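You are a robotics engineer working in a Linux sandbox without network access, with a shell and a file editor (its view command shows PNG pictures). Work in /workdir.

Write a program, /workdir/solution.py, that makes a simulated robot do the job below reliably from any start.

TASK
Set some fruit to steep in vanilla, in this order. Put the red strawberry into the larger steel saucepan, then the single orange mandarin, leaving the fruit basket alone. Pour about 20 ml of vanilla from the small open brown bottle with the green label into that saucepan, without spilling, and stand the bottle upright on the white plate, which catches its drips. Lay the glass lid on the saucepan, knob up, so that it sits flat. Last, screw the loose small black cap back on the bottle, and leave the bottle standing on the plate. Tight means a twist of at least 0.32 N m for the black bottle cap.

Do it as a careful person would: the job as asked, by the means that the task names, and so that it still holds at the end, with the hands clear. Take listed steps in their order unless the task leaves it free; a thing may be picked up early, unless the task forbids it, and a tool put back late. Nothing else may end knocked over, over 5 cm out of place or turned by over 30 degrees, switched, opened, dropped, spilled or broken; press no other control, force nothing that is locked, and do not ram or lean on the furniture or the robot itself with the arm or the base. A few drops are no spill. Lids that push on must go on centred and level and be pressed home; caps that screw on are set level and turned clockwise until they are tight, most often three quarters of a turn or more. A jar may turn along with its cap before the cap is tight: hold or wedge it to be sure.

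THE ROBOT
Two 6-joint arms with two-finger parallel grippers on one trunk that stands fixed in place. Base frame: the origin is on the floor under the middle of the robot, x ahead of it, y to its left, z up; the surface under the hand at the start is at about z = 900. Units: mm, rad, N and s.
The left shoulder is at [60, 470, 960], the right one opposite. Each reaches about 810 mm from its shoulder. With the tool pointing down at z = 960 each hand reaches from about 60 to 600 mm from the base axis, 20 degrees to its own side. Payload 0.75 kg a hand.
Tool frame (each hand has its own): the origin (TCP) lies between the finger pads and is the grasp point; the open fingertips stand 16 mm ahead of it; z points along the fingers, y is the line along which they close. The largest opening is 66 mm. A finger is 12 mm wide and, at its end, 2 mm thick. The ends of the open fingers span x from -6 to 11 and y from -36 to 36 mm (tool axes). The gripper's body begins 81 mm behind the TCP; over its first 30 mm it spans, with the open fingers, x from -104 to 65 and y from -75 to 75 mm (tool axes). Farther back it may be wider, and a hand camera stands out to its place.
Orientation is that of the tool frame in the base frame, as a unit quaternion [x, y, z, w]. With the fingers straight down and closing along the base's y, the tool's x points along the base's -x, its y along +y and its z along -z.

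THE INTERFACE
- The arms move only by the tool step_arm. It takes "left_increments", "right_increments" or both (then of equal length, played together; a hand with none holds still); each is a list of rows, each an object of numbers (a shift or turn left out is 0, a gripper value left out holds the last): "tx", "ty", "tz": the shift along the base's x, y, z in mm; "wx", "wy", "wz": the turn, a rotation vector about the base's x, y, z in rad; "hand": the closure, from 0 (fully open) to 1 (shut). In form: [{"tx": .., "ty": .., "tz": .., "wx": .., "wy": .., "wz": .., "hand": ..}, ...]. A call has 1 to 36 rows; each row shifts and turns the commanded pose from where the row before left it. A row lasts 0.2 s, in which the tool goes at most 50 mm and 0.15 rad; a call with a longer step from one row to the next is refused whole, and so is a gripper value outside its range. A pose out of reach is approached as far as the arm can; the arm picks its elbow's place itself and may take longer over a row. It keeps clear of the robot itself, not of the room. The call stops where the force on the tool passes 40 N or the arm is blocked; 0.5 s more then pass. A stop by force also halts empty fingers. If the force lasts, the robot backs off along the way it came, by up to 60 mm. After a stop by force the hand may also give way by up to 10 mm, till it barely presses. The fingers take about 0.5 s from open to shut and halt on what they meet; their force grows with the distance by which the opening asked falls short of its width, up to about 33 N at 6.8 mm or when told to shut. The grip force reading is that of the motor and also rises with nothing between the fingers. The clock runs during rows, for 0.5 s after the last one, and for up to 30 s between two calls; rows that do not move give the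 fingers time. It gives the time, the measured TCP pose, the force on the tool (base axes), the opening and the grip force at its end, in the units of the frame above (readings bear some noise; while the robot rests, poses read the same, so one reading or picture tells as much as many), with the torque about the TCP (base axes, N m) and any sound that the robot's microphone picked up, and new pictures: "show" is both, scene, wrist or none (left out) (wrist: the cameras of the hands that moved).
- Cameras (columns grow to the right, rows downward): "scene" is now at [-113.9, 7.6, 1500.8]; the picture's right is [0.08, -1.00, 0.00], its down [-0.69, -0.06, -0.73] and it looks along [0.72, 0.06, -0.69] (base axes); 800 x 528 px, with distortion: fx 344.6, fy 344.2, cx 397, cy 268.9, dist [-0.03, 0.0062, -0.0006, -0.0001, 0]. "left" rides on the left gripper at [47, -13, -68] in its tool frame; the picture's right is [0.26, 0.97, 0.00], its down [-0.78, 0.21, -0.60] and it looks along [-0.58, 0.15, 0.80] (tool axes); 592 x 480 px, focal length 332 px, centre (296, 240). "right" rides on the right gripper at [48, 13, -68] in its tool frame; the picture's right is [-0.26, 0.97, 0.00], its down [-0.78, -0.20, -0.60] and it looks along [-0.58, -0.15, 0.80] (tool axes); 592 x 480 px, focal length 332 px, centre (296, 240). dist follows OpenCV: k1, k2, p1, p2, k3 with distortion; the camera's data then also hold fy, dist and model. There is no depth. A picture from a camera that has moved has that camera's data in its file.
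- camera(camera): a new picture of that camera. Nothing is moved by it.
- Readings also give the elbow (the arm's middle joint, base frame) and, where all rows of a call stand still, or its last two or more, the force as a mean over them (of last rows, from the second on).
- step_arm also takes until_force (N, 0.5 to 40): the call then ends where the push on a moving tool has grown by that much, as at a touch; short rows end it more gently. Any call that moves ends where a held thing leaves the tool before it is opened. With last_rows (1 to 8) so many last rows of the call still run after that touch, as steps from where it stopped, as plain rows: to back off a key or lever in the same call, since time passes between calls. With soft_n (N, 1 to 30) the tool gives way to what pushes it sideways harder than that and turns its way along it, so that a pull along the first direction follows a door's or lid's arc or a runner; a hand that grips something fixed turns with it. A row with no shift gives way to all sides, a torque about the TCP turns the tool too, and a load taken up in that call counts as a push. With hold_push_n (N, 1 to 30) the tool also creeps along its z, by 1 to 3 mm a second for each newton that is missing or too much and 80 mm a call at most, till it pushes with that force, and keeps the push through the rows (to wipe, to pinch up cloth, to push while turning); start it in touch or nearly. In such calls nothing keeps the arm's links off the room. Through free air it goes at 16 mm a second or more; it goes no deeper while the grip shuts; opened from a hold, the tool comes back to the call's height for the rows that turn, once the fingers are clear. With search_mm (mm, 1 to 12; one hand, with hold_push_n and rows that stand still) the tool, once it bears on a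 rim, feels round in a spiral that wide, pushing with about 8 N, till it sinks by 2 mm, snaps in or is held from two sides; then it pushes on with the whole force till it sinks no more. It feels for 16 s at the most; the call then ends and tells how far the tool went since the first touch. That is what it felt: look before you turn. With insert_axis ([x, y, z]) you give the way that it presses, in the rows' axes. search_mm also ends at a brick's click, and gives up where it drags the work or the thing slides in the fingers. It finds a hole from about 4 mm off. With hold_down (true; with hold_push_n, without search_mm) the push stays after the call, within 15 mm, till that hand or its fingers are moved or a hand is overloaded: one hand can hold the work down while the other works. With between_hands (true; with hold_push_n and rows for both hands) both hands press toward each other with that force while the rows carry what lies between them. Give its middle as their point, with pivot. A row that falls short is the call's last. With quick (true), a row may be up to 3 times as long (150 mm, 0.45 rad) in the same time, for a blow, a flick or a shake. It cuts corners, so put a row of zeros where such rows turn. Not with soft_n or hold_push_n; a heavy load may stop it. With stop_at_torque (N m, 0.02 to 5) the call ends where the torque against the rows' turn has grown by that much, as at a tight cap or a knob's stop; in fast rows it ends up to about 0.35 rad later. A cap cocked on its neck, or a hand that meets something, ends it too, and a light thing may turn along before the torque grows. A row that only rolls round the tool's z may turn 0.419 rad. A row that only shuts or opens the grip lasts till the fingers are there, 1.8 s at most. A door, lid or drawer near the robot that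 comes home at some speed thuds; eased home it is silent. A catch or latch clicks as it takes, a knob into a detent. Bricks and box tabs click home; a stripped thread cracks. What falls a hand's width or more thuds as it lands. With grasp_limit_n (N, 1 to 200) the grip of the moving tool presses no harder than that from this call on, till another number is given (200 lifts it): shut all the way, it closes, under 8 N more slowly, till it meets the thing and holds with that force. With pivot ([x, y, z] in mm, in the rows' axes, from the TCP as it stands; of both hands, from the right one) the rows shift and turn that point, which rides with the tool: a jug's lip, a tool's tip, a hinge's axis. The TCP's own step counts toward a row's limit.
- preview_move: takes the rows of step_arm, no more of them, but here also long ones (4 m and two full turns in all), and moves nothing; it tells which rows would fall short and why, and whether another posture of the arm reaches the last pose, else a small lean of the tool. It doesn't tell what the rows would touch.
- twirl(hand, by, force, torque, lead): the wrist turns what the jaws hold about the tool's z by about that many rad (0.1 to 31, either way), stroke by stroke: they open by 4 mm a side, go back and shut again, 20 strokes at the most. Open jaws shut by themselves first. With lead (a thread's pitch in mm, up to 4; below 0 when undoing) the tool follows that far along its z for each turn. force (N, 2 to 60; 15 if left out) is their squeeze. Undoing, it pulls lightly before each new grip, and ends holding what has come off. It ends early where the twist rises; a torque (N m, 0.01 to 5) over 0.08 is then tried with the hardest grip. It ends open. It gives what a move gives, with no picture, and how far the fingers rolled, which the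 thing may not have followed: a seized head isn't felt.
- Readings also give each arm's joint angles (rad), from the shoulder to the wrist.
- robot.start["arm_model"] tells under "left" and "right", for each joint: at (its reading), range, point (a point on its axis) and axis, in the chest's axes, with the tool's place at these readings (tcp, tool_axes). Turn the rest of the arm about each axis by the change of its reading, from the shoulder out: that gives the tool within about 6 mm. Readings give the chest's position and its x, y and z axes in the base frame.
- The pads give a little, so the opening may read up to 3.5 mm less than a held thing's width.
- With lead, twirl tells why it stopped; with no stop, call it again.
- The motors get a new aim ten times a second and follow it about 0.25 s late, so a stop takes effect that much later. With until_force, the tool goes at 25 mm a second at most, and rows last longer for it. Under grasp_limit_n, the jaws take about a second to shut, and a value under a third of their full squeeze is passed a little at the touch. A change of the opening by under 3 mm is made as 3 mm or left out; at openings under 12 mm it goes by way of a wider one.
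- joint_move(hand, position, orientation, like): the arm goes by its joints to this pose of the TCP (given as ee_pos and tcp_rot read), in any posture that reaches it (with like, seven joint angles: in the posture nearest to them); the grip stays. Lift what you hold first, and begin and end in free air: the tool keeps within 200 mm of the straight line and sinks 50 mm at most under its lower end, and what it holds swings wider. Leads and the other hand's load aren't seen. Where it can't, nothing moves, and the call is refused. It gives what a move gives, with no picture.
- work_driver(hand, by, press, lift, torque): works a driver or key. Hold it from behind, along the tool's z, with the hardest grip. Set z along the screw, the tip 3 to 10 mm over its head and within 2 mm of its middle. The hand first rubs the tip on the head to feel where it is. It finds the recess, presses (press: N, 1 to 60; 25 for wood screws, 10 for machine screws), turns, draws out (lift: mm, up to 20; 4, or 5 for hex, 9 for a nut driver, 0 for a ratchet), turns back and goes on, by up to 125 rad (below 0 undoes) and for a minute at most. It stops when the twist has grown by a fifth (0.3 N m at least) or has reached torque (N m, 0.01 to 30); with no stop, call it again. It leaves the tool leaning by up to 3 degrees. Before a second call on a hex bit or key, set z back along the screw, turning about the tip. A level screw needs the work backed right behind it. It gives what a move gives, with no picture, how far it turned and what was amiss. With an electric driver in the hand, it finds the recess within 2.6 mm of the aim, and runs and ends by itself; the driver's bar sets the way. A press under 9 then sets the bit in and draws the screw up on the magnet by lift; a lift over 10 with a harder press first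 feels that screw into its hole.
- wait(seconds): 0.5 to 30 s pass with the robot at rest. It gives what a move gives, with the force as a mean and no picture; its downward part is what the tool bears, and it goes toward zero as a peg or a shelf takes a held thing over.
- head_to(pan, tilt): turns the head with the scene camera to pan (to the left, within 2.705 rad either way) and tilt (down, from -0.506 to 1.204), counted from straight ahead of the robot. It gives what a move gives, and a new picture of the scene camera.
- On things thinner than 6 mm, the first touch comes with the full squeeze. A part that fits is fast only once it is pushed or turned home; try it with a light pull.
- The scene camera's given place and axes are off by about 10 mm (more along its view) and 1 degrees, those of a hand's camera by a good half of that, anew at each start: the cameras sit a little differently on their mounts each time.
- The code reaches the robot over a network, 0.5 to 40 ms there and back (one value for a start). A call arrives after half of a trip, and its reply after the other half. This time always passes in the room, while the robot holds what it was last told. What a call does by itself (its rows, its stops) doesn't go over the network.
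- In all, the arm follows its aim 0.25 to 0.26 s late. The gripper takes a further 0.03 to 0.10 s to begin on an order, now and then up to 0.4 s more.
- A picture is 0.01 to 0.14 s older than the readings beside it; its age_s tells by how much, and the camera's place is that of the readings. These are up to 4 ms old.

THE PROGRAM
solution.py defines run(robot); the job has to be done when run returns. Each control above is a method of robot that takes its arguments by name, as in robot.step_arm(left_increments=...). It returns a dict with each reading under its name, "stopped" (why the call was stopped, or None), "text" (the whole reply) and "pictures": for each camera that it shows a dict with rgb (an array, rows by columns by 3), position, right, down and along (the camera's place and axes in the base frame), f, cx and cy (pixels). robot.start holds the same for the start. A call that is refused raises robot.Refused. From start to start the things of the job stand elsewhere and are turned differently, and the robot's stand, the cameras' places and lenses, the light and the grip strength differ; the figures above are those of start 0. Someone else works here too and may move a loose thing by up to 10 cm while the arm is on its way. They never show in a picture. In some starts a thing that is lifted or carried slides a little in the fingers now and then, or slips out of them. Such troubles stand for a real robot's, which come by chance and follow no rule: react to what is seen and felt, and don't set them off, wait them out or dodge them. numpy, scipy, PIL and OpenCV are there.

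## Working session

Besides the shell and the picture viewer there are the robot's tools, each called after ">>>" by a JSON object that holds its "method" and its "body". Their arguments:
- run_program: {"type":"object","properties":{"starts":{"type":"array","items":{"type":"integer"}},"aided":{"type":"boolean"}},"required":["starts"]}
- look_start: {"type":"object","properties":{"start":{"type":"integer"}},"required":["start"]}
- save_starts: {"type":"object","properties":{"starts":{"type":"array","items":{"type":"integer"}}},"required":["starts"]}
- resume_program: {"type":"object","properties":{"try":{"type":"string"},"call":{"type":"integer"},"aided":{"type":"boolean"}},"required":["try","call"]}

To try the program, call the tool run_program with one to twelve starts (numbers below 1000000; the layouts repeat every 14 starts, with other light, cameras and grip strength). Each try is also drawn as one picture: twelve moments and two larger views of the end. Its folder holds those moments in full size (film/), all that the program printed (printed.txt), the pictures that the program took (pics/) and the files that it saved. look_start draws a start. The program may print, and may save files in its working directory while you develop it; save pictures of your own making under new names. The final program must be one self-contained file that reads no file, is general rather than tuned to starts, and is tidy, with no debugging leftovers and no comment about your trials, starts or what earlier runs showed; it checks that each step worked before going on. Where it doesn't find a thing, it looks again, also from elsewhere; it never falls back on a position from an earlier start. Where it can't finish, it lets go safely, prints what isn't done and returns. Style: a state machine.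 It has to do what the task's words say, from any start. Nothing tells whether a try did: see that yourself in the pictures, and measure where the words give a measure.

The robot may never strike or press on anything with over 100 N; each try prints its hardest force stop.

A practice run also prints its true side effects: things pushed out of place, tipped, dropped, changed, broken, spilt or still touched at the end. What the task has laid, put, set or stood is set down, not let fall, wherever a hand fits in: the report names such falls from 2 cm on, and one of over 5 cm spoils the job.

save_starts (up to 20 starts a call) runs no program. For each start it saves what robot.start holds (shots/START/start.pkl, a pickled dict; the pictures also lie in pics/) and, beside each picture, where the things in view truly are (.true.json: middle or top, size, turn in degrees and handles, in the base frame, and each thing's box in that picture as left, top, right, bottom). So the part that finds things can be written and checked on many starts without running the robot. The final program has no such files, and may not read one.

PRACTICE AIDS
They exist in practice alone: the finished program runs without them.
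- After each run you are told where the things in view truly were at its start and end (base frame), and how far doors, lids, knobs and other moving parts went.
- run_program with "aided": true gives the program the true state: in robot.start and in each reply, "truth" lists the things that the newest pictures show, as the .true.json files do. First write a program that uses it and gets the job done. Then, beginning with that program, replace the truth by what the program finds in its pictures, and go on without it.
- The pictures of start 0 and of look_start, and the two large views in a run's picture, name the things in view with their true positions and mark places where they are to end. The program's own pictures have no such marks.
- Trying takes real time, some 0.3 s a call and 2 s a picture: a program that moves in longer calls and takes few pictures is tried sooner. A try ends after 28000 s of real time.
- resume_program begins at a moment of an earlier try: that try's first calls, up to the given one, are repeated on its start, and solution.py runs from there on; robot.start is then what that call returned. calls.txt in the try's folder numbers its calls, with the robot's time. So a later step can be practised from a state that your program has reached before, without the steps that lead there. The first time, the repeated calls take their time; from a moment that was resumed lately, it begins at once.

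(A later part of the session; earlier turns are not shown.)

View /tmp/m0.png

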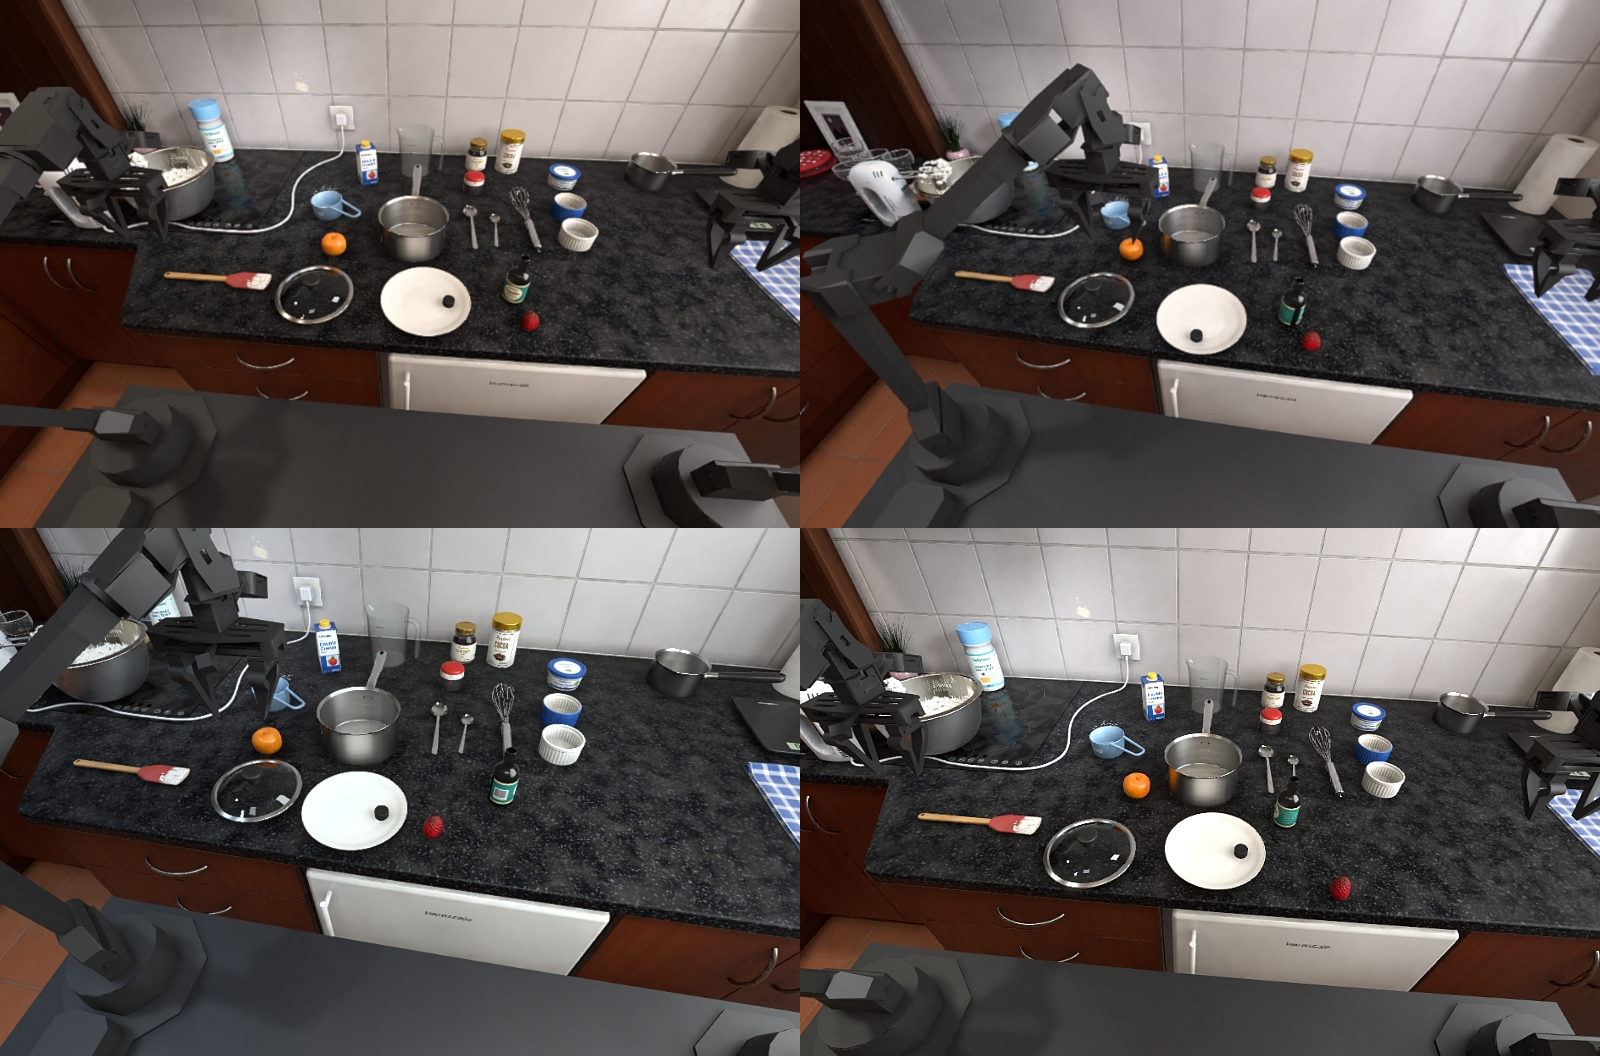

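View /tmp/m1.png

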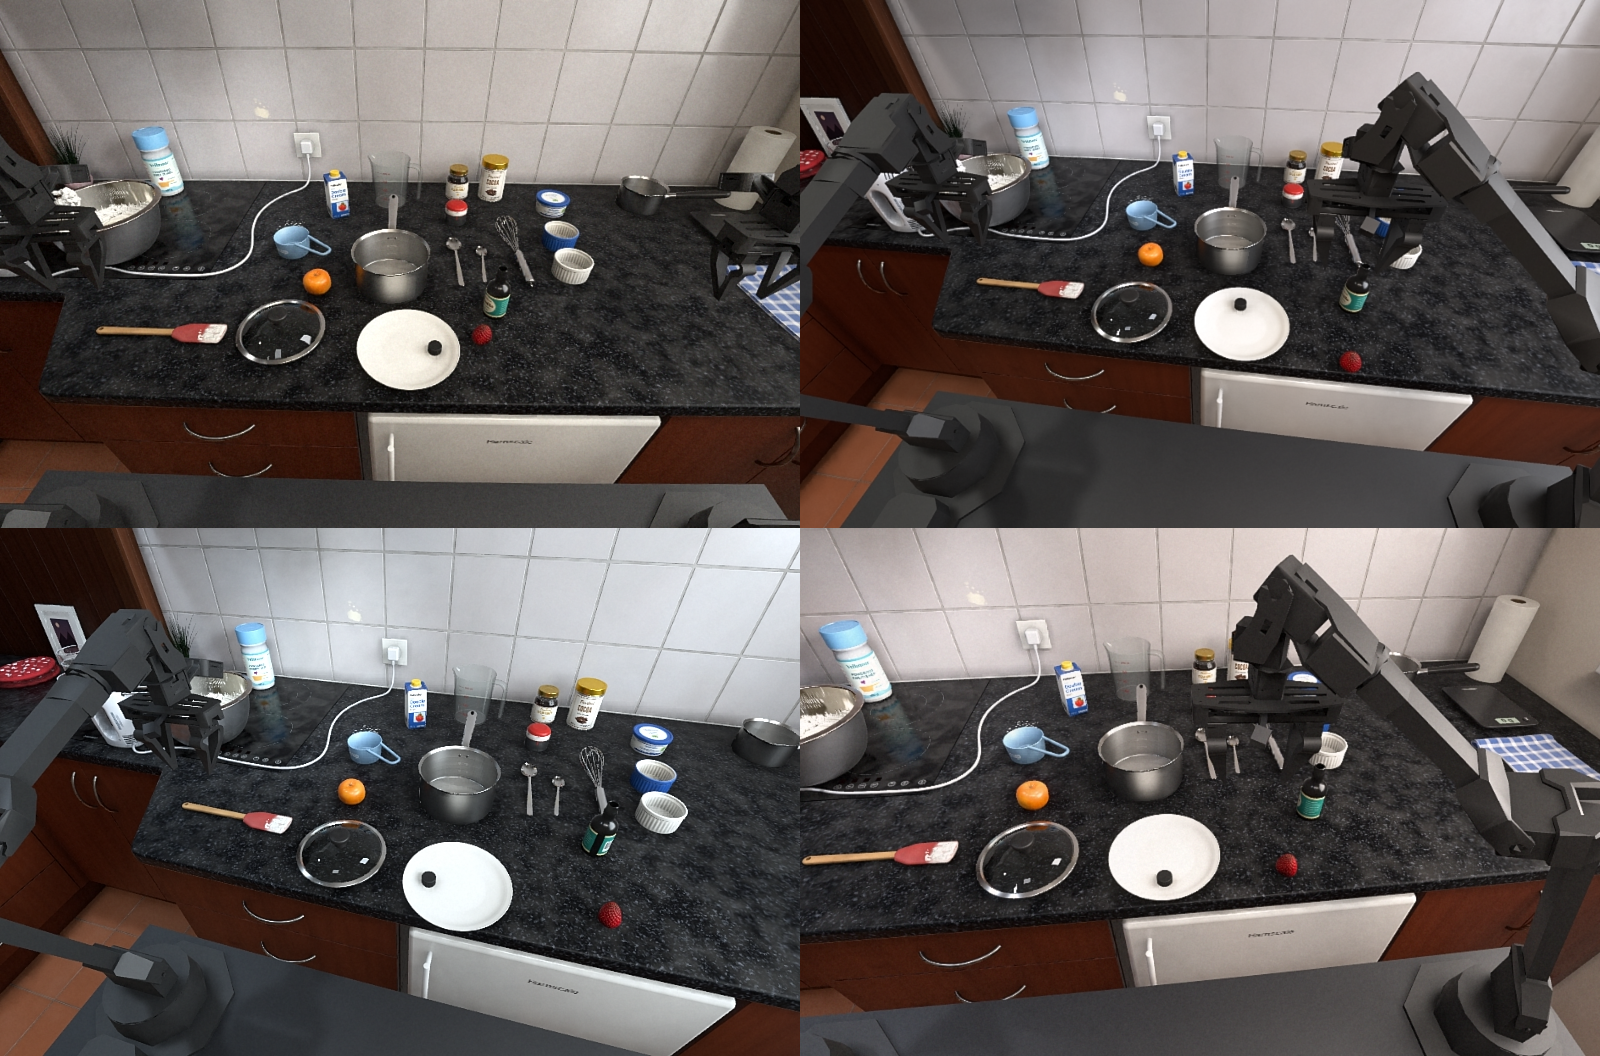

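View /tmp/m2.png

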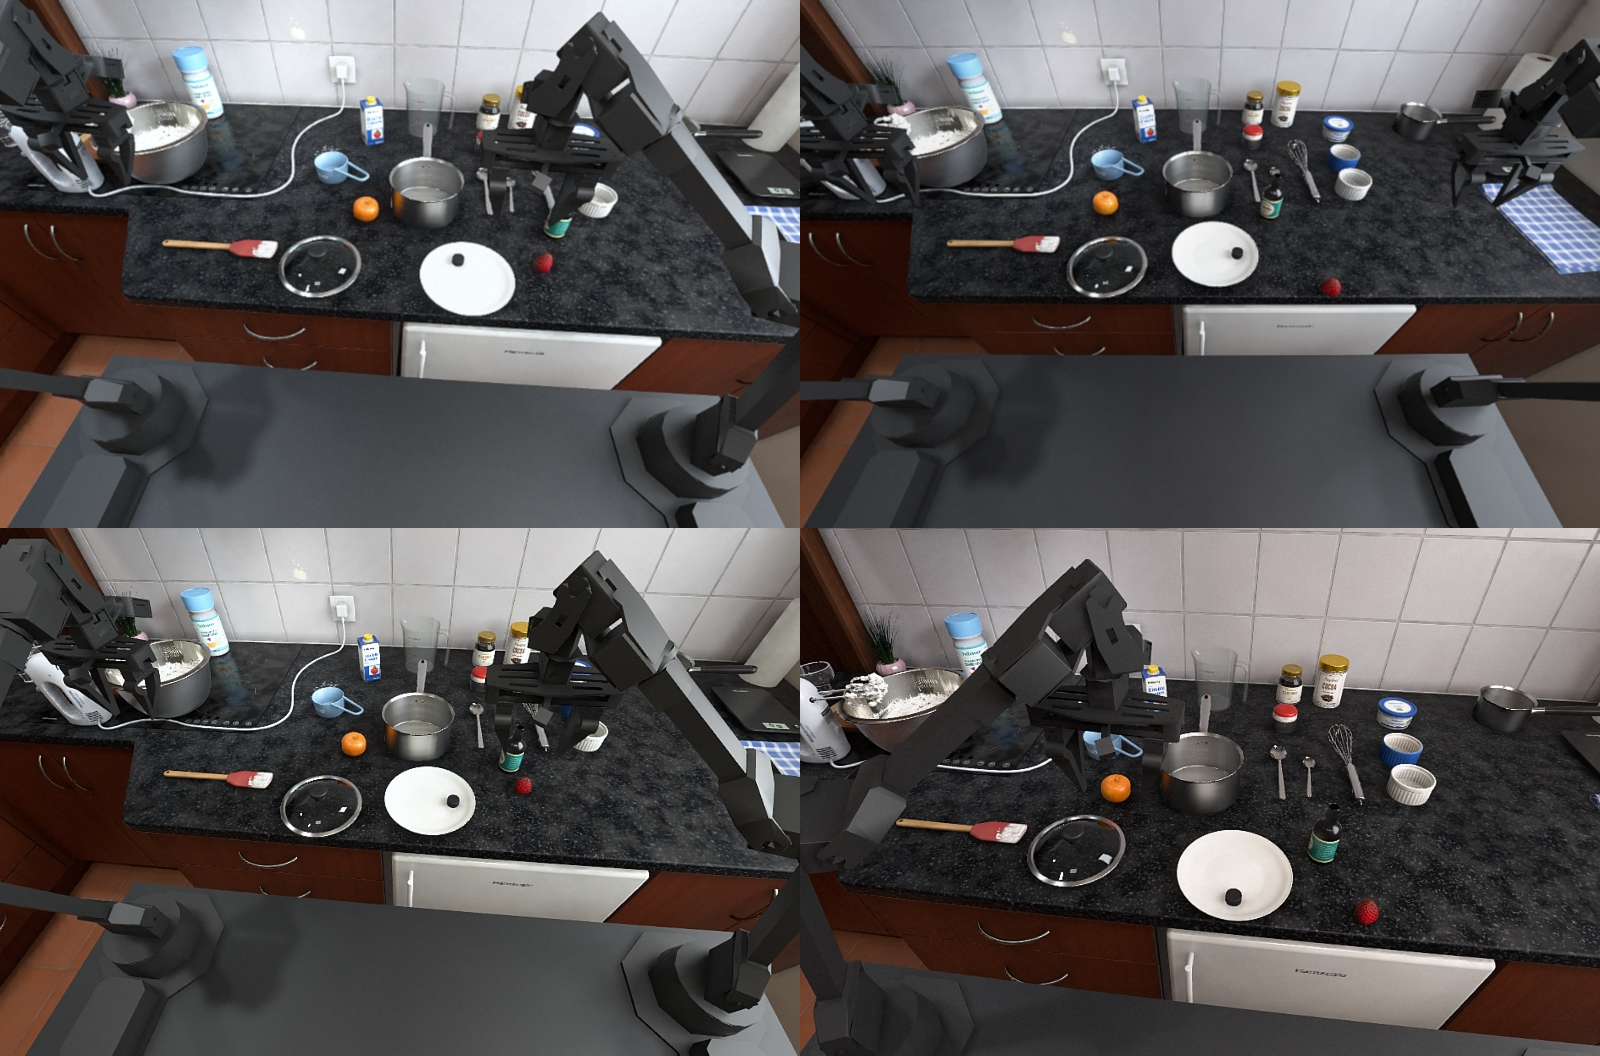

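View /tmp/m3.png

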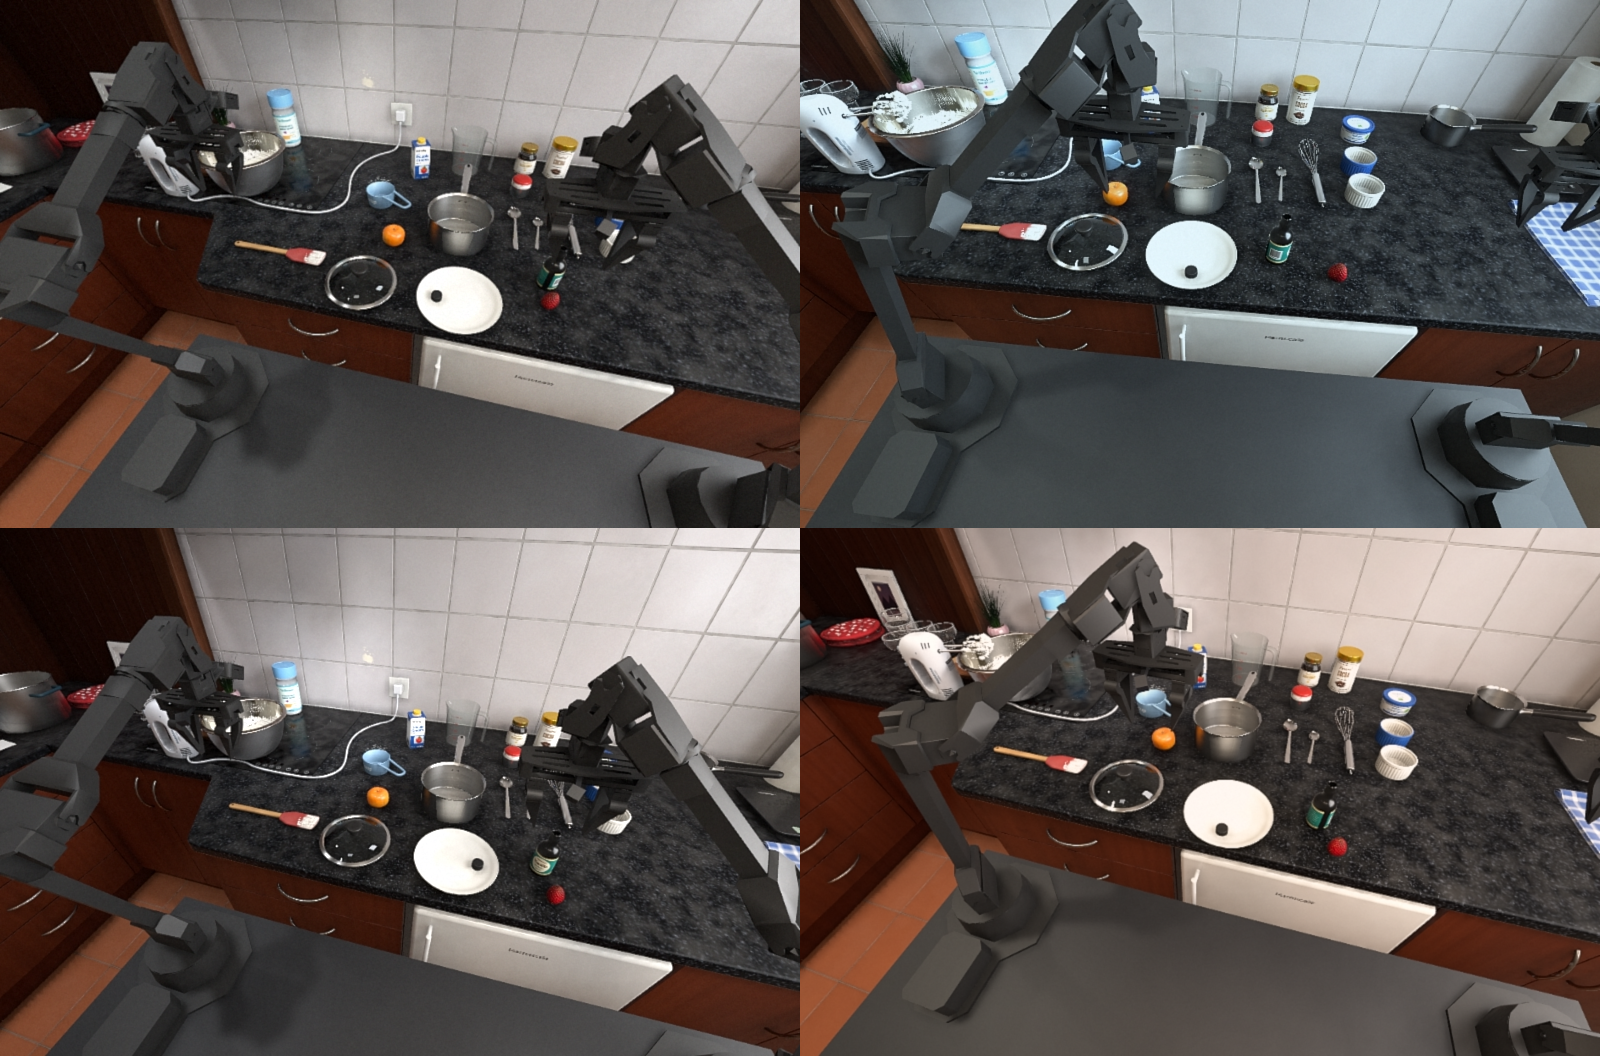

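```bash
mkdir -p /workdir/dev; cd /workdir
cat > solution.py <<'EOF'
import numpy as np, pickle
from scipy.spatial.transform import Rotation as Rot

LOG=[]
def keep(tag,r):
    LOG.append((tag,r)); return r

def pose(r,h):
    return np.array(r[h+'_ee_pos']), Rot.from_quat(r[h+'_tcp_rot'])

def tool(yaw,tilt,roll=0):
    return Rot.from_euler('z',yaw)*Rot.from_euler('y',np.pi-tilt)*Rot.from_euler('z',roll)

def run(robot):
    st={'r':robot.start}
    keep('start',dict(robot.start))
    print(robot.start.keys()); print(robot.start.get('truth'))
    print([m for m in dir(robot) if not m.startswith('_')])
    cmd={h:pose(robot.start,h) for h in('left','right')}
    def go(h,p,R,show='wrist',hand=None):
        p0,R0=cmd[h]
        d=np.array(p)-p0; w=(R*R0.inv()).as_rotvec()
        n=int(max(1,np.ceil(np.linalg.norm(d)/25),np.ceil(np.linalg.norm(w)/0.1)))
        row=dict(tx=d[0]/n,ty=d[1]/n,tz=d[2]/n,wx=w[0]/n,wy=w[1]/n,wz=w[2]/n)
        if hand is not None: row['hand']=hand
        r=robot.step_arm(**{h+'_increments':[row]*n+[{}]*3},show=show)
        cmd[h]=(np.array(p,float),R)
        pm,Rm=pose(r,h)
        print(h,'cmd',np.round(p,1),'err',np.round(pm-p,1),np.round(np.degrees((Rm*R.inv()).as_rotvec()),2),'F',r[h+'_contact_force'],r[h+'_moment'],r['stopped'],r['time'])
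        keep(h,r); st['r']=r
        return r
    r=go('right',[320,-300,1100],tool(0.5,0))
    print(r['text']); print(r.keys()); print(r['truth'])
    go('right',[320,-300,1100],tool(0.5,0))
    go('right',[340,-250,1060],tool(0.6,0))
    go('right',[330,-120,1100],tool(0.9,0.1))
    go('right',[380,-70,1060],tool(0.9,0.2))
    go('right',[500,-80,1120],tool(0.75,0.6),show='both')
    go('right',[420,-330,1120],tool(0.5,0.6))
    go('right',[340,-300,1020],tool(0.7,0.9),show='both')
    go('right',[340,-300,1100],tool(0.7,0.9))
    go('right',[300,-470,1160],tool(0,0))
    go('left',[340,300,1100],tool(-0.5,0))
    go('left',[380,260,1030],tool(-0.5,0),show='both')
    go('left',[500,260,1060],tool(-0.45,0.1))
    go('left',[545,240,1000],tool(-0.45,0.1),show='both')
    go('left',[545,240,1100],tool(-0.45,0.1))
    go('left',[560,80,1080],tool(-0.67,0.5),show='both')
    go('left',[400,200,1200],tool(-0.67,0.5))
    # view the left hand with the right camera
    go('left',[380,80,1200],tool(-0.9,0.0),show='both')
    go('right',[380,-150,1200],tool(1.0,0.9),show='both')
    go('left',[380,80,1200],tool(-0.9,0.0,0.9),show='none')
    keep('c',robot.camera(camera='right'))
    go('left',[380,80,1200],tool(-0.9,0.0,-0.67),show='none')
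    keep('c',robot.camera(camera='right'))
    r=robot.preview_move(left_increments=[dict(tx=400)])
    print(r)
    r=keep('head',robot.head_to(pan=0.1,tilt=0.7)); print(r['text'])
    pickle.dump(LOG,open('log.pkl','wb'))
EOF
```

```text
(no output)
```

>>> {"method": "run_program", "body": {"starts": [0], "aided": true}}

```text
start 0: the program ran to its end; ended at 51 s after 25 calls; force stops 0; side effects: none; picture: runs/002_start0/film.png
truly, at the start (base frame, mm): strawberry middle [351.0, -232.0, 922.0], turned 55.0 degrees; saucepan middle [693.0, 30.0, 949.0], turned 0.0 degrees; mandarin middle [563.0, 234.0, 923.0], turned -156.0 degrees; vanilla extract bottle middle [431.0, -210.0, 962.0], turned -119.0 degrees; side plate middle [395.0, -10.0, 910.0], turned -90.0 degrees; saucepan lid middle [401.0, 246.0, 929.0], turned -12.0 degrees; silicone spatula middle [430.0, 500.0, 906.0], turned -90.0 degrees; hob power key middle [644.0, 505.0, 903.0], slid to -0.0 (shut 0.0, open 2.0); ramekin middle [650.0, -410.0, 923.0], turned -90.0 degrees; hob plus key middle [644.0, 542.0, 903.0], slid to -0.0 (shut 0.0, open 2.0); hob minus key middle [644.0, 570.0, 903.0], slid to -0.0 (shut 0.0, open 2.0)
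truly, at the end (base frame, mm): strawberry middle [351.0, -232.0, 922.0], turned 55.0 degrees; saucepan middle [693.0, 30.0, 949.0], turned 0.0 degrees; mandarin middle [563.0, 234.0, 923.0], turned -156.0 degrees; vanilla extract bottle middle [431.0, -210.0, 962.0], turned -119.0 degrees; side plate middle [395.0, -10.0, 910.0], turned -90.0 degrees; saucepan lid middle [401.0, 246.0, 929.0], turned -12.0 degrees; black bottle cap middle [395.0, -62.0, 914.0], turned -90.0 degrees; silicone spatula middle [430.0, 500.0, 906.0], turned -90.0 degrees; teaspoon middle [680.0, -200.0, 907.0], turned -4.0 degrees; whisk middle [730.0, -290.0, 927.0], turned 3.0 degrees; spoon middle [690.0, -135.0, 909.0], turned 2.0 degrees
truly, parts that move: hob power key slides from 0 (shut) to 2 (open) mm: -0 at the start, -0 to -0 on the way, -0 at the end; hob plus key slides from 0 (shut) to 2 (open) mm: -0 at the start, -0 to -0 on the way, -0 at the end; hob minus key slides from 0 (shut) to 2 (open) mm: -0 at the start, -0 to -0 on the way, -0 at the end; dial turns from 0 (shut) to 355 (open) degrees: 0 at the start, 0 to 0 on the way, 0 at the end; top baking drawer slides from 0 (shut) to 380 (open) mm: 0 at the start, 0 to 0 on the way, 0 at the end; second baking drawer slides from 0 (shut) to 380 (open) mm: 0 at the start, 0 to 0 on the way, 0 at the end
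, 922.0], 'size': [35.0, 39.0, 44.0], 'yaw': 55.0, 'tilt': 0, 'foot_top_z': [900.0, 944.0]}, {'name': 'saucepan', 'centre': [693.0, 30.0, 949.0], 'size': [344.0, 178.0, 97.0], 'yaw': 0.0, 'tilt': 0, 'foot_top_z': [900.0, 997.0], 'handles': [[803.0, 30.0, 985.0]]}, {'name': 'mandarin', 'centre': [563.0, 234.0, 923.0], 'size': [62.0, 62.0, 46.0], 'yaw': -156.0, 'tilt': 0, 'foot_top_z': [900.0, 946.0]}, {'name': 'vanilla extract bottle', 'centre': [431.0, -210.0, 962.0], 'size': [49.0, 49.0, 124.0], 'yaw': -119.0, 'tilt': 0, 'foot_top_z': [900.0, 1023.0]}, {'name': 'side plate', 'centre': [395.0, -10.0, 910.0], 'size': [200.0, 197.0, 20.0], 'yaw': -90.0, 'tilt': 0, 'foot_top_z': [900.0, 920.0]}, {'name': 'saucepan lid', 'centre': [401.0, 246.0, 929.0], 'size': [180.0, 180.0, 58.0], 'yaw': -12.0, 'tilt': 0, 'foot_top_z': [900.0, 958.0], 'handles': [[401.0, 246.0, 952.0]]}, {'name': 'black bottle cap', 'centre': [395.0, -62.0, 914.0], 'size': [27.0, 27.0, 16.0], 'yaw': -90.0, 'tilt': 0, 'foot_top_z': [906.0, 922.0]}, {'name': 'silicone spatula', 'centre': [430.0, 500.0, 906.0], 'size': [266.0, 54.0, 13.0], 'yaw': -90.0, 'tilt': 0, 'foot_top_z': [900.0, 913.0], 'handles': [[430.0, 549.0, 907.0]]}, {'name': 'teaspoon', 'centre': [680.0, -200.0, 907.0], 'size': [140.0, 29.0, 14.0], 'yaw': -4.0, 'tilt': 0, 'foot_top_z': [900.0, 914.0], 'handles': [[661.0, -199.0, 907.0]]}, {'name': 'whisk', 'centre': [730.0, -290.0, 927.0], 'size': [289.0, 56.0, 53.0], 'yaw': 3.0, 'tilt': 0, 'foot_top_z': [900.0, 953.0], 'handles': [[650.0, -296.0, 914.0]]}, {'name': 'spoon', 'centre': [690.0, -135.0, 909.0], 'size': [189.0, 39.0, 18.0], 'yaw': 2.0, 'tilt': 0, 'foot_top_z': [900.0, 918.0], 'handles': [[664.0, -136.0, 908.0]]}], 'pictures': {}}
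time: 51.1
left_ee_pos: [382.4, 127.2, 1177.8]
left_tcp_rot: [0.145, 0.985, -0.004, 0.091]
left_contact_force: [-1.9, 4.0, -0.5]
left_moment: [-0.26, -0.07, -0.16]
left_gripper_width: 66.0
left_grip_force: 0.0
left_joint angles: [0.864, 0.613, 0.0, 0.215, -0.138, 2.168, 0.485]
left_elbow: [203.9, 302.0, 1171.1]
right_ee_pos: [377.7, -150.7, 1198.3]
right_tcp_rot: [-0.43, 0.794, 0.207, 0.377]
right_contact_force: [-6.7, -4.8, -5.5]
right_moment: [-0.17, 0.1, -0.01]
right_gripper_width: 66.0
right_grip_force: 0.2
right_joint angles: [0.681, -0.176, 0.0, 1.552, 0.309, 0.925, -0.389]
right_elbow: [64.9, -465.8, 1266.0]
chest position: [-0.1, -0.0, 960.1]
chest axes: [[1.0, 0.0, 0.0], [0.0, 1.0, 0.0], [0.0, 0.0, 1.0]]
head pan, tilt: [0.101, 0.7]
```

```bash
cd /workdir/runs/002_start0; ls . pics | head -80; cut -c1-260 printed.txt | grep -v "^\[{" | head -70; cat calls.txt | head -5
```

```text
.:
calls.txt
film
film.png
log.pkl
pics
printed.txt
solution.py

pics:
000_left.json
000_left.png
000_right.json
000_right.png
000_scene.json
000_scene.png
001_right.json
001_right.png
002_right.json
002_right.png
003_right.json
003_right.png
005_right.json
005_right.png
006_right.json
006_right.png
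007_right.json
007_right.png
007_scene.json
007_scene.png
008_right.json
008_right.png
009_right.json
009_right.png
009_scene.json
009_scene.png
010_right.json
010_right.png
011_right.json
011_right.png
013_left.json
013_left.png
014_left.json
014_left.png
014_scene.json
014_scene.png
015_left.json
015_left.png
016_left.json
016_left.png
016_scene.json
016_scene.png
017_left.json
017_left.png
018_left.json
018_left.png
018_scene.json
018_scene.png
019_left.json
019_left.png
020_left.json
020_left.png
020_scene.json
020_scene.png
021_right.json
021_right.png
021_scene.json
021_scene.png
023_right.json
023_right.png
025_right.json
025_right.png
028_scene.json
028_scene.png
dict_keys(['stopped', 'text', 'time', 'left_ee_pos', 'left_tcp_rot', 'left_contact_force', 'left_moment', 'left_gripper_width', 'left_grip_force', 'left_joint angles', 'left_elbow', 'right_ee_pos', 'right_tcp_rot', 'right_contact_force', 'right_moment', 'right
['Refused', 'start']
right cmd [ 320 -300 1100] err [-3.4 -2.  -0.5] [-0.06  0.22 -0.27] F [-10.5, -8.2, -7.8] [-0.1, 0.29, 0.01] None 2.8
time: 2.8
left_ee_pos: [299.8, 470.6, 1158.1]
left_tcp_rot: [0.001, 1.0, 0.0, -0.004]
left_contact_force: [-0.4, -0.3, -2.0]
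left_mean force: [-0.72, 0.43, -1.24]
left_moment: [-0.05, -0.27, -0.06]
left_gripper_width: 66.0
left_grip_force: 0.0
left_joint angles: [-0.002, -0.337, 0.0, 1.585, 0.0, 1.902, -0.003]
left_elbow: [16.9, 469.9, 1263.1]
right_ee_pos: [316.6, -302.0, 1099.5]
right_tcp_rot: [-0.245, 0.969, 0.0, -0.002]
right_contact_force: [-10.5, -8.2, -7.8]
right_mean force: [-10.14, -7.26, -8.39]
right_moment: [-0.1, 0.29, 0.01]
right_gripper_width: 66.0
right_grip_force: 0.1
right_joint angles: [0.579, -0.166, 0.0, 1.625, 0.0, 1.688, 0.084]
right_elbow: [68.1, -465.1, 1265.9]
right joints allow a turn about the tool's z of: [2.967, -3.142]
chest position: [-0.1, -0.0, 960.1]
chest axes: [[1.0, 0.0, 0.0], [0.0, 1.0, 0.0], [0.0, 0.0, 1.0]]
head pan, tilt: [0.082, 0.759]
dict_keys(['stopped', 'text', 'time', 'left_ee_pos', 'left_tcp_rot', 'left_contact_force', 'left_mean force', 'left_moment', 'left_gripper_width', 'left_grip_force', 'left_joint angles', 'left_elbow', 'right_ee_pos', 'right_tcp_rot', 'right_contact_force', 'ri
right cmd [ 320 -300 1100] err [-3.1 -1.8 -0.2] [-0.03  0.11 -0.27] F [-9.8, -7.2, -7.5] [-0.08, 0.33, 0.01] None 4.1
right cmd [ 340 -250 1060] err [-3.5 -3.4 -2.5] [-0.29  0.15 -0.3 ] F [-10.9, -8.5, -6.7] [-0.09, 0.3, -0.04] None 5.8
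right cmd [ 330 -120 1100] err [-0.9  0.3 -2.7] [-0.27  0.13 -0.18] F [-12.4, -16.0, -11.5] [0.13, 0.02, -0.01] None 8.2
right cmd [ 380  -70 1060] err [-2.7 -0.9 -5.2] [-0.54  0.24 -0.15] F [-14.4, -17.0, -8.9] [-0.26, 0.22, -0.06] None 10.1
right cmd [ 500  -80 1120] err [-2.3 -0.6 -6.5] [-0.48  0.44  0.06] F [-10.0, -7.8, -6.1] [-0.22, 0.08, -0.01] None 12.5
right cmd [ 420 -330 1120] err [ 2.9  3.5 -8.7] [-0.45  1.17  0.03] F [14.6, 5.9, 6.9] [0.05, 0.15, 0.04] None 15.8
right cmd [ 340 -300 1020] err [ 1.2  0.5 -2.8] [-0.42  0.63  0.05] F [13.2, 4.7, 3.7] [-0.11, 0.29, 0.19] None 18.2
right cmd [ 340 -300 1100] err [-1.5  0.5 -9.4] [-0.78  1.15  0.12] F [2.7, 1.0, -9.9] [0.18, -0.24, -0.09] None 20.1
right cmd [ 300 -470 1160] err [-2.6 -0.5  0.9] [ 0.11 -0.11  0.23] F [-10.1, 0.8, -12.9] [0.07, -0.32, 0.05] None 23.7
left cmd [ 340  300 1100] err [-4.7  1.9 -1.6] [0.14 0.08 0.3 ] F [-12.3, 7.2, -8.9] [0.02, 0.29, 0.0] None 26.4
left cmd [ 380  260 1030] err [-1.8  0.3  3.2] [-0.22 -0.42  0.05] F [-0.2, 0.7, 5.2] [0.09, 0.29, -0.04] None 28.4
left cmd [ 500  260 1060] err [-3.  -1.5 -3.7] [ 0.22  0.39 -0.01] F [-22.1, 10.8, -11.1] [-0.06, -0.28, 0.02] None 30.5
left cmd [ 545  240 1000] err [-5.3  2.4 -4.3] [ 0.41  0.7  -0.  ] F [-22.2, 10.4, -6.3] [0.18, 0.26, 0.03] None 32.5
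left cmd [ 545  240 1100] err [ -2.6   1.2 -21.2] [ 0.34  0.36 -0.  ] F [-6.5, 3.6, -0.7] [-0.01, -0.25, 0.07] None 33.8
left cmd [ 560   80 1080] err [ -2.8   0.5 -23.8] [0.18 0.54 0.2 ] F [-21.8, 18.3, -10.2] [-0.32, -0.17, 0.01] None 36.4
left cmd [ 400  200 1200] err [  4.4  -4.7 -29.3] [ 0.8   1.03 -0.09] F [15.8, -11.3, 10.5] [-0.24, -0.19, -0.06] None 39.5
left cmd [ 380   80 1200] err [  8.4  44.8 -21.3] [-7.45 -7.49  4.81] F [-2.2, 2.6, -1.0] [0.11, 0.06, 0.04] None 41.1
right cmd [ 380 -150 1200] err [-2.6 -1.2 -3.5] [-0.44  0.65 -0.27] F [-10.2, -8.8, -10.1] [-0.24, 0.16, 0.05] None 45.0
left cmd [ 380   80 1200] err [  4.4  43.3 -26.9] [-9.81 -0.11 25.05] F [-5.2, 4.2, -5.2] [-0.14, -0.25, 0.12] None 47.0
left cmd [ 380   80 1200] err [  2.4  47.2 -22.3] [ -1.64 -10.21  -3.56] F [-3.7, 5.0, -0.8] [-0.25, -0.13, -0.13] None 50.0
{'stopped': None, 'text': 'left hand would fall short: row 1 (row 1: the arm is stretched; short by 399.0 mm and 0.0 rad; no clear posture reaches the last pose from here)', 'left hand would fall short': 'row 1 (row 1: the arm is stretched; short by 399.0 mm a
time: 51.1
left_ee_pos: [382.4, 127.2, 1177.8]
left_tcp_rot: [0.145, 0.985, -0.004, 0.091]
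left_contact_force: [-1.9, 4.0, -0.5]
left_moment: [-0.26, -0.07, -0.16]
left_gripper_width: 66.0
left_grip_force: 0.0
left_joint angles: [0.864, 0.613, 0.0, 0.215, -0.138, 2.168, 0.485]
left_elbow: [203.9, 302.0, 1171.1]
right_ee_pos: [377.7, -150.7, 1198.3]
right_tcp_rot: [-0.43, 0.794, 0.207, 0.377]
right_contact_force: [-6.7, -4.8, -5.5]
right_moment: [-0.17, 0.1, -0.01]
right_gripper_width: 66.0
right_grip_force: 0.2
right_joint angles: [0.681, -0.176, 0.0, 1.552, 0.309, 0.925, -0.389]
right_elbow: [64.9, -465.8, 1266.0]
chest position: [-0.1, -0.0, 960.1]
chest axes: [[1.0, 0.0, 0.0], [0.0, 1.0, 0.0], [0.0, 0.0, 1.0]]
head pan, tilt: [0.101, 0.7]
1 2.8 s step_arm
2 4.1 s step_arm
3 5.8 s step_arm
4 8.2 s step_arm
5 10.1 s step_arm
```

```bash
cd /workdir; cat > dev/mont.py <<'EOF'
import sys
from PIL import Image, ImageDraw
def mont(paths,out,cols=3,scale=1.0,crop=None):
    ims=[Image.open(p).convert('RGB') for p in paths]
    if crop: ims=[i.crop(crop) for i in ims]
    ims=[i.resize((int(i.width*scale),int(i.height*scale)),Image.LANCZOS) for i in ims]
    w=max(i.width for i in ims);h=max(i.height for i in ims)
    rows=(len(ims)+cols-1)//cols
    W=Image.new('RGB',(w*cols,h*rows))
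    for k,i in enumerate(ims):
        ImageDraw.Draw(i).text((3,3),paths[k].split('/')[-1],fill=(255,255,0))
        W.paste(i,((k%cols)*w,(k//cols)*h))
    W.save(out)
if __name__=='__main__':
    import argparse,glob
    a=argparse.ArgumentParser();a.add_argument('d');a.add_argument('n',nargs='+');a.add_argument('-c',type=int,default=3);a.add_argument('-s',type=float,default=1);a.add_argument('-o',default='/tmp/m.png');a.add_argument('--crop',type=int,nargs=4)
    a=a.parse_args()
    ps=[]
    for n in a.n: ps+=sorted(glob.glob(f'{a.d}/{n}*.png'))
    mont(ps,a.o,a.c,a.s,a.crop)
EOF
python3 dev/mont.py runs/002_start0/pics 003_r 005_r 006_r 007_r 008_r 009_r -o /tmp/a.png;  python3 dev/mont.py runs/002_start0/pics 013_l 014_l 016_l 018_l 021_r 025_r -o /tmp/b.png
```

```text
(no output)
```

View /tmp/a.png

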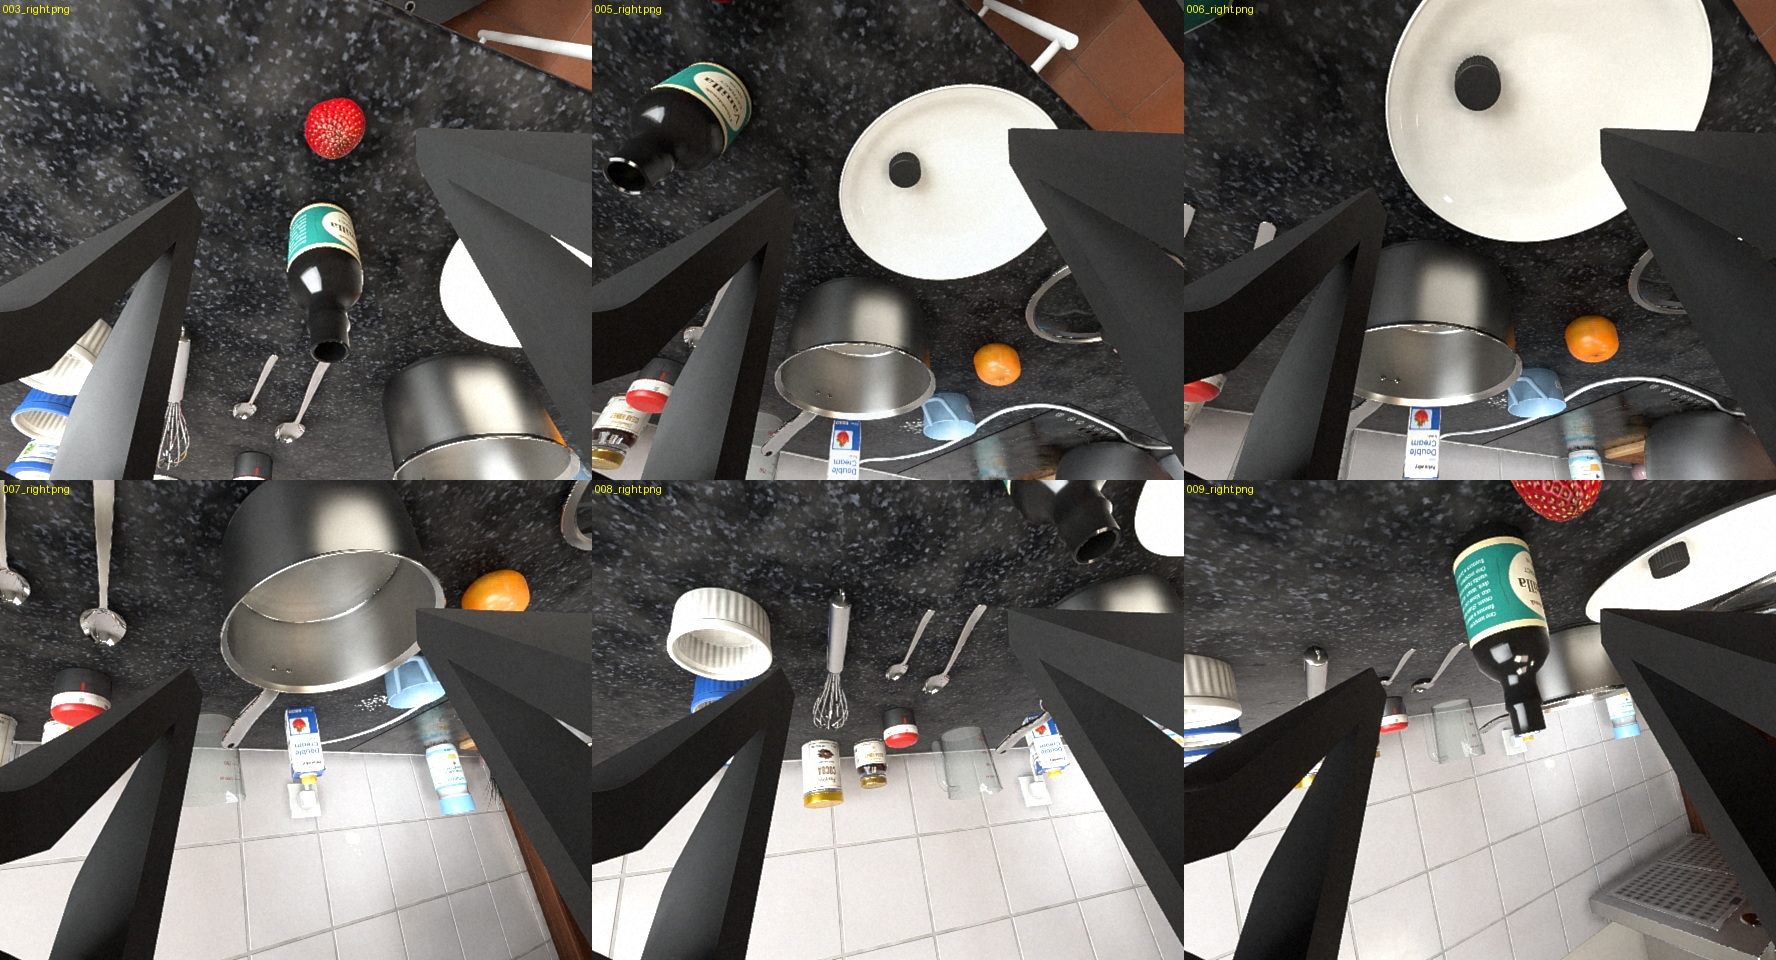

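View /tmp/b.png

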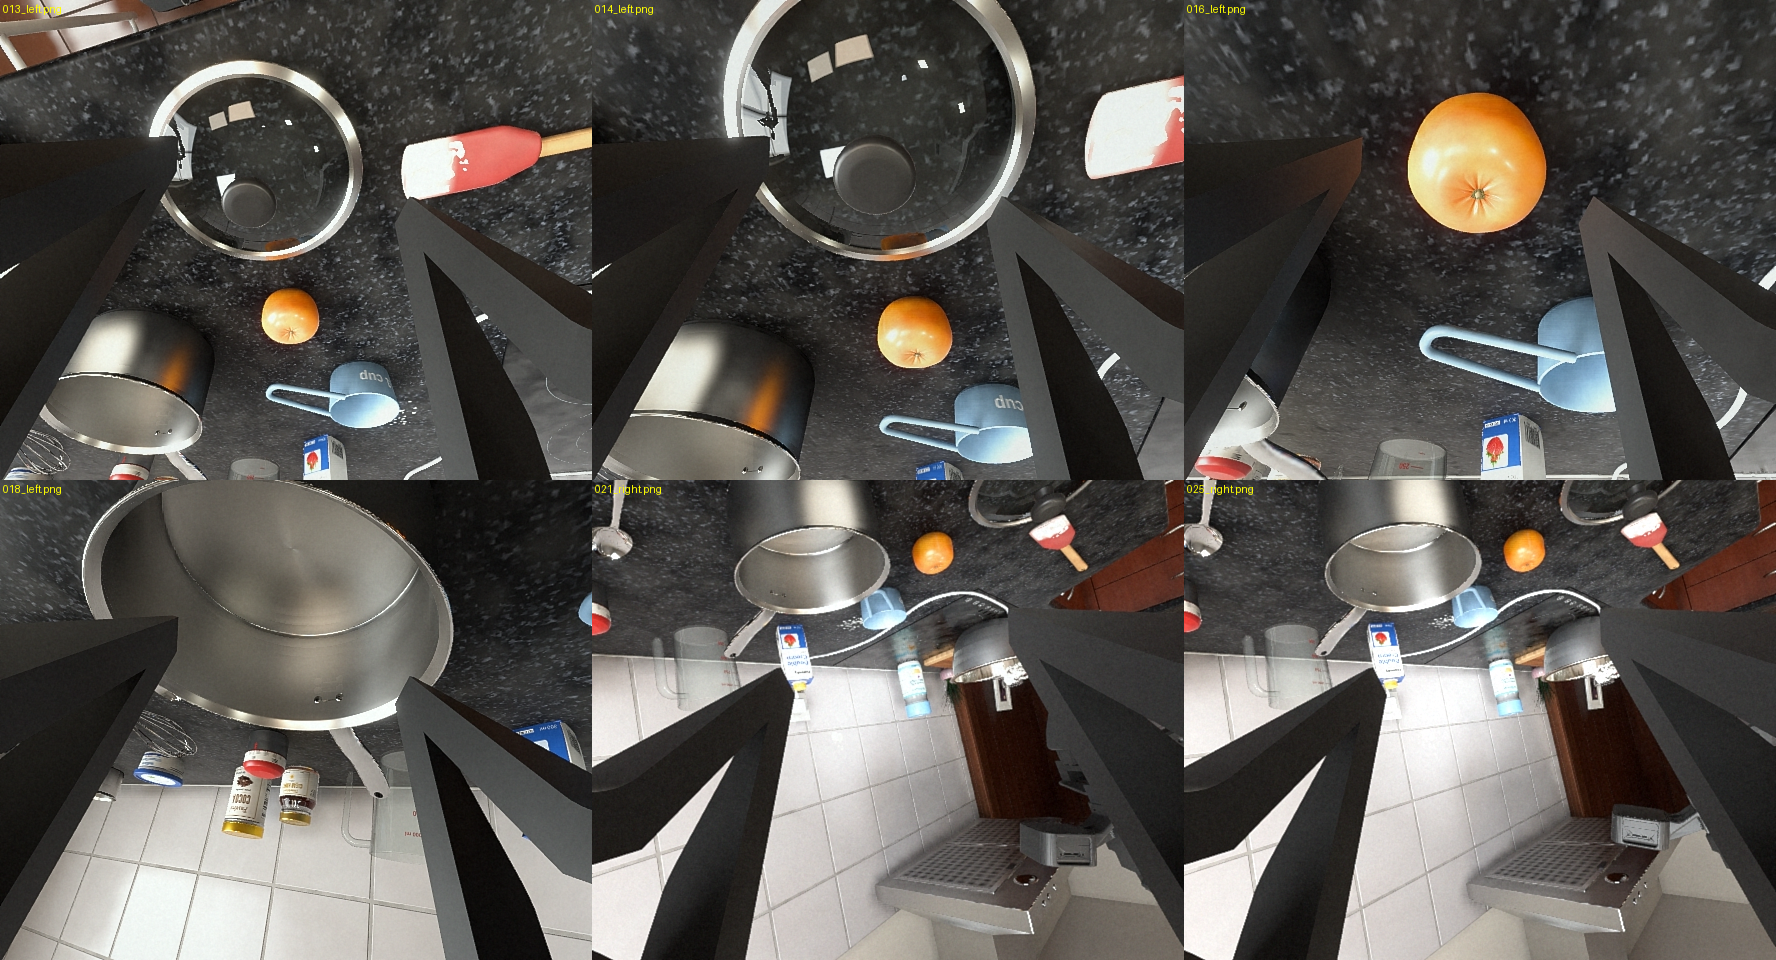

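```bash
cd /workdir; python3 dev/mont.py runs/002_start0/pics 007_s 009_s 018_s 021_s -c 2 -s 1.6 --crop 150 0 700 350 -o /tmp/a.png; pip list 2>/dev/null | head -30
```

```text
(no output)
```

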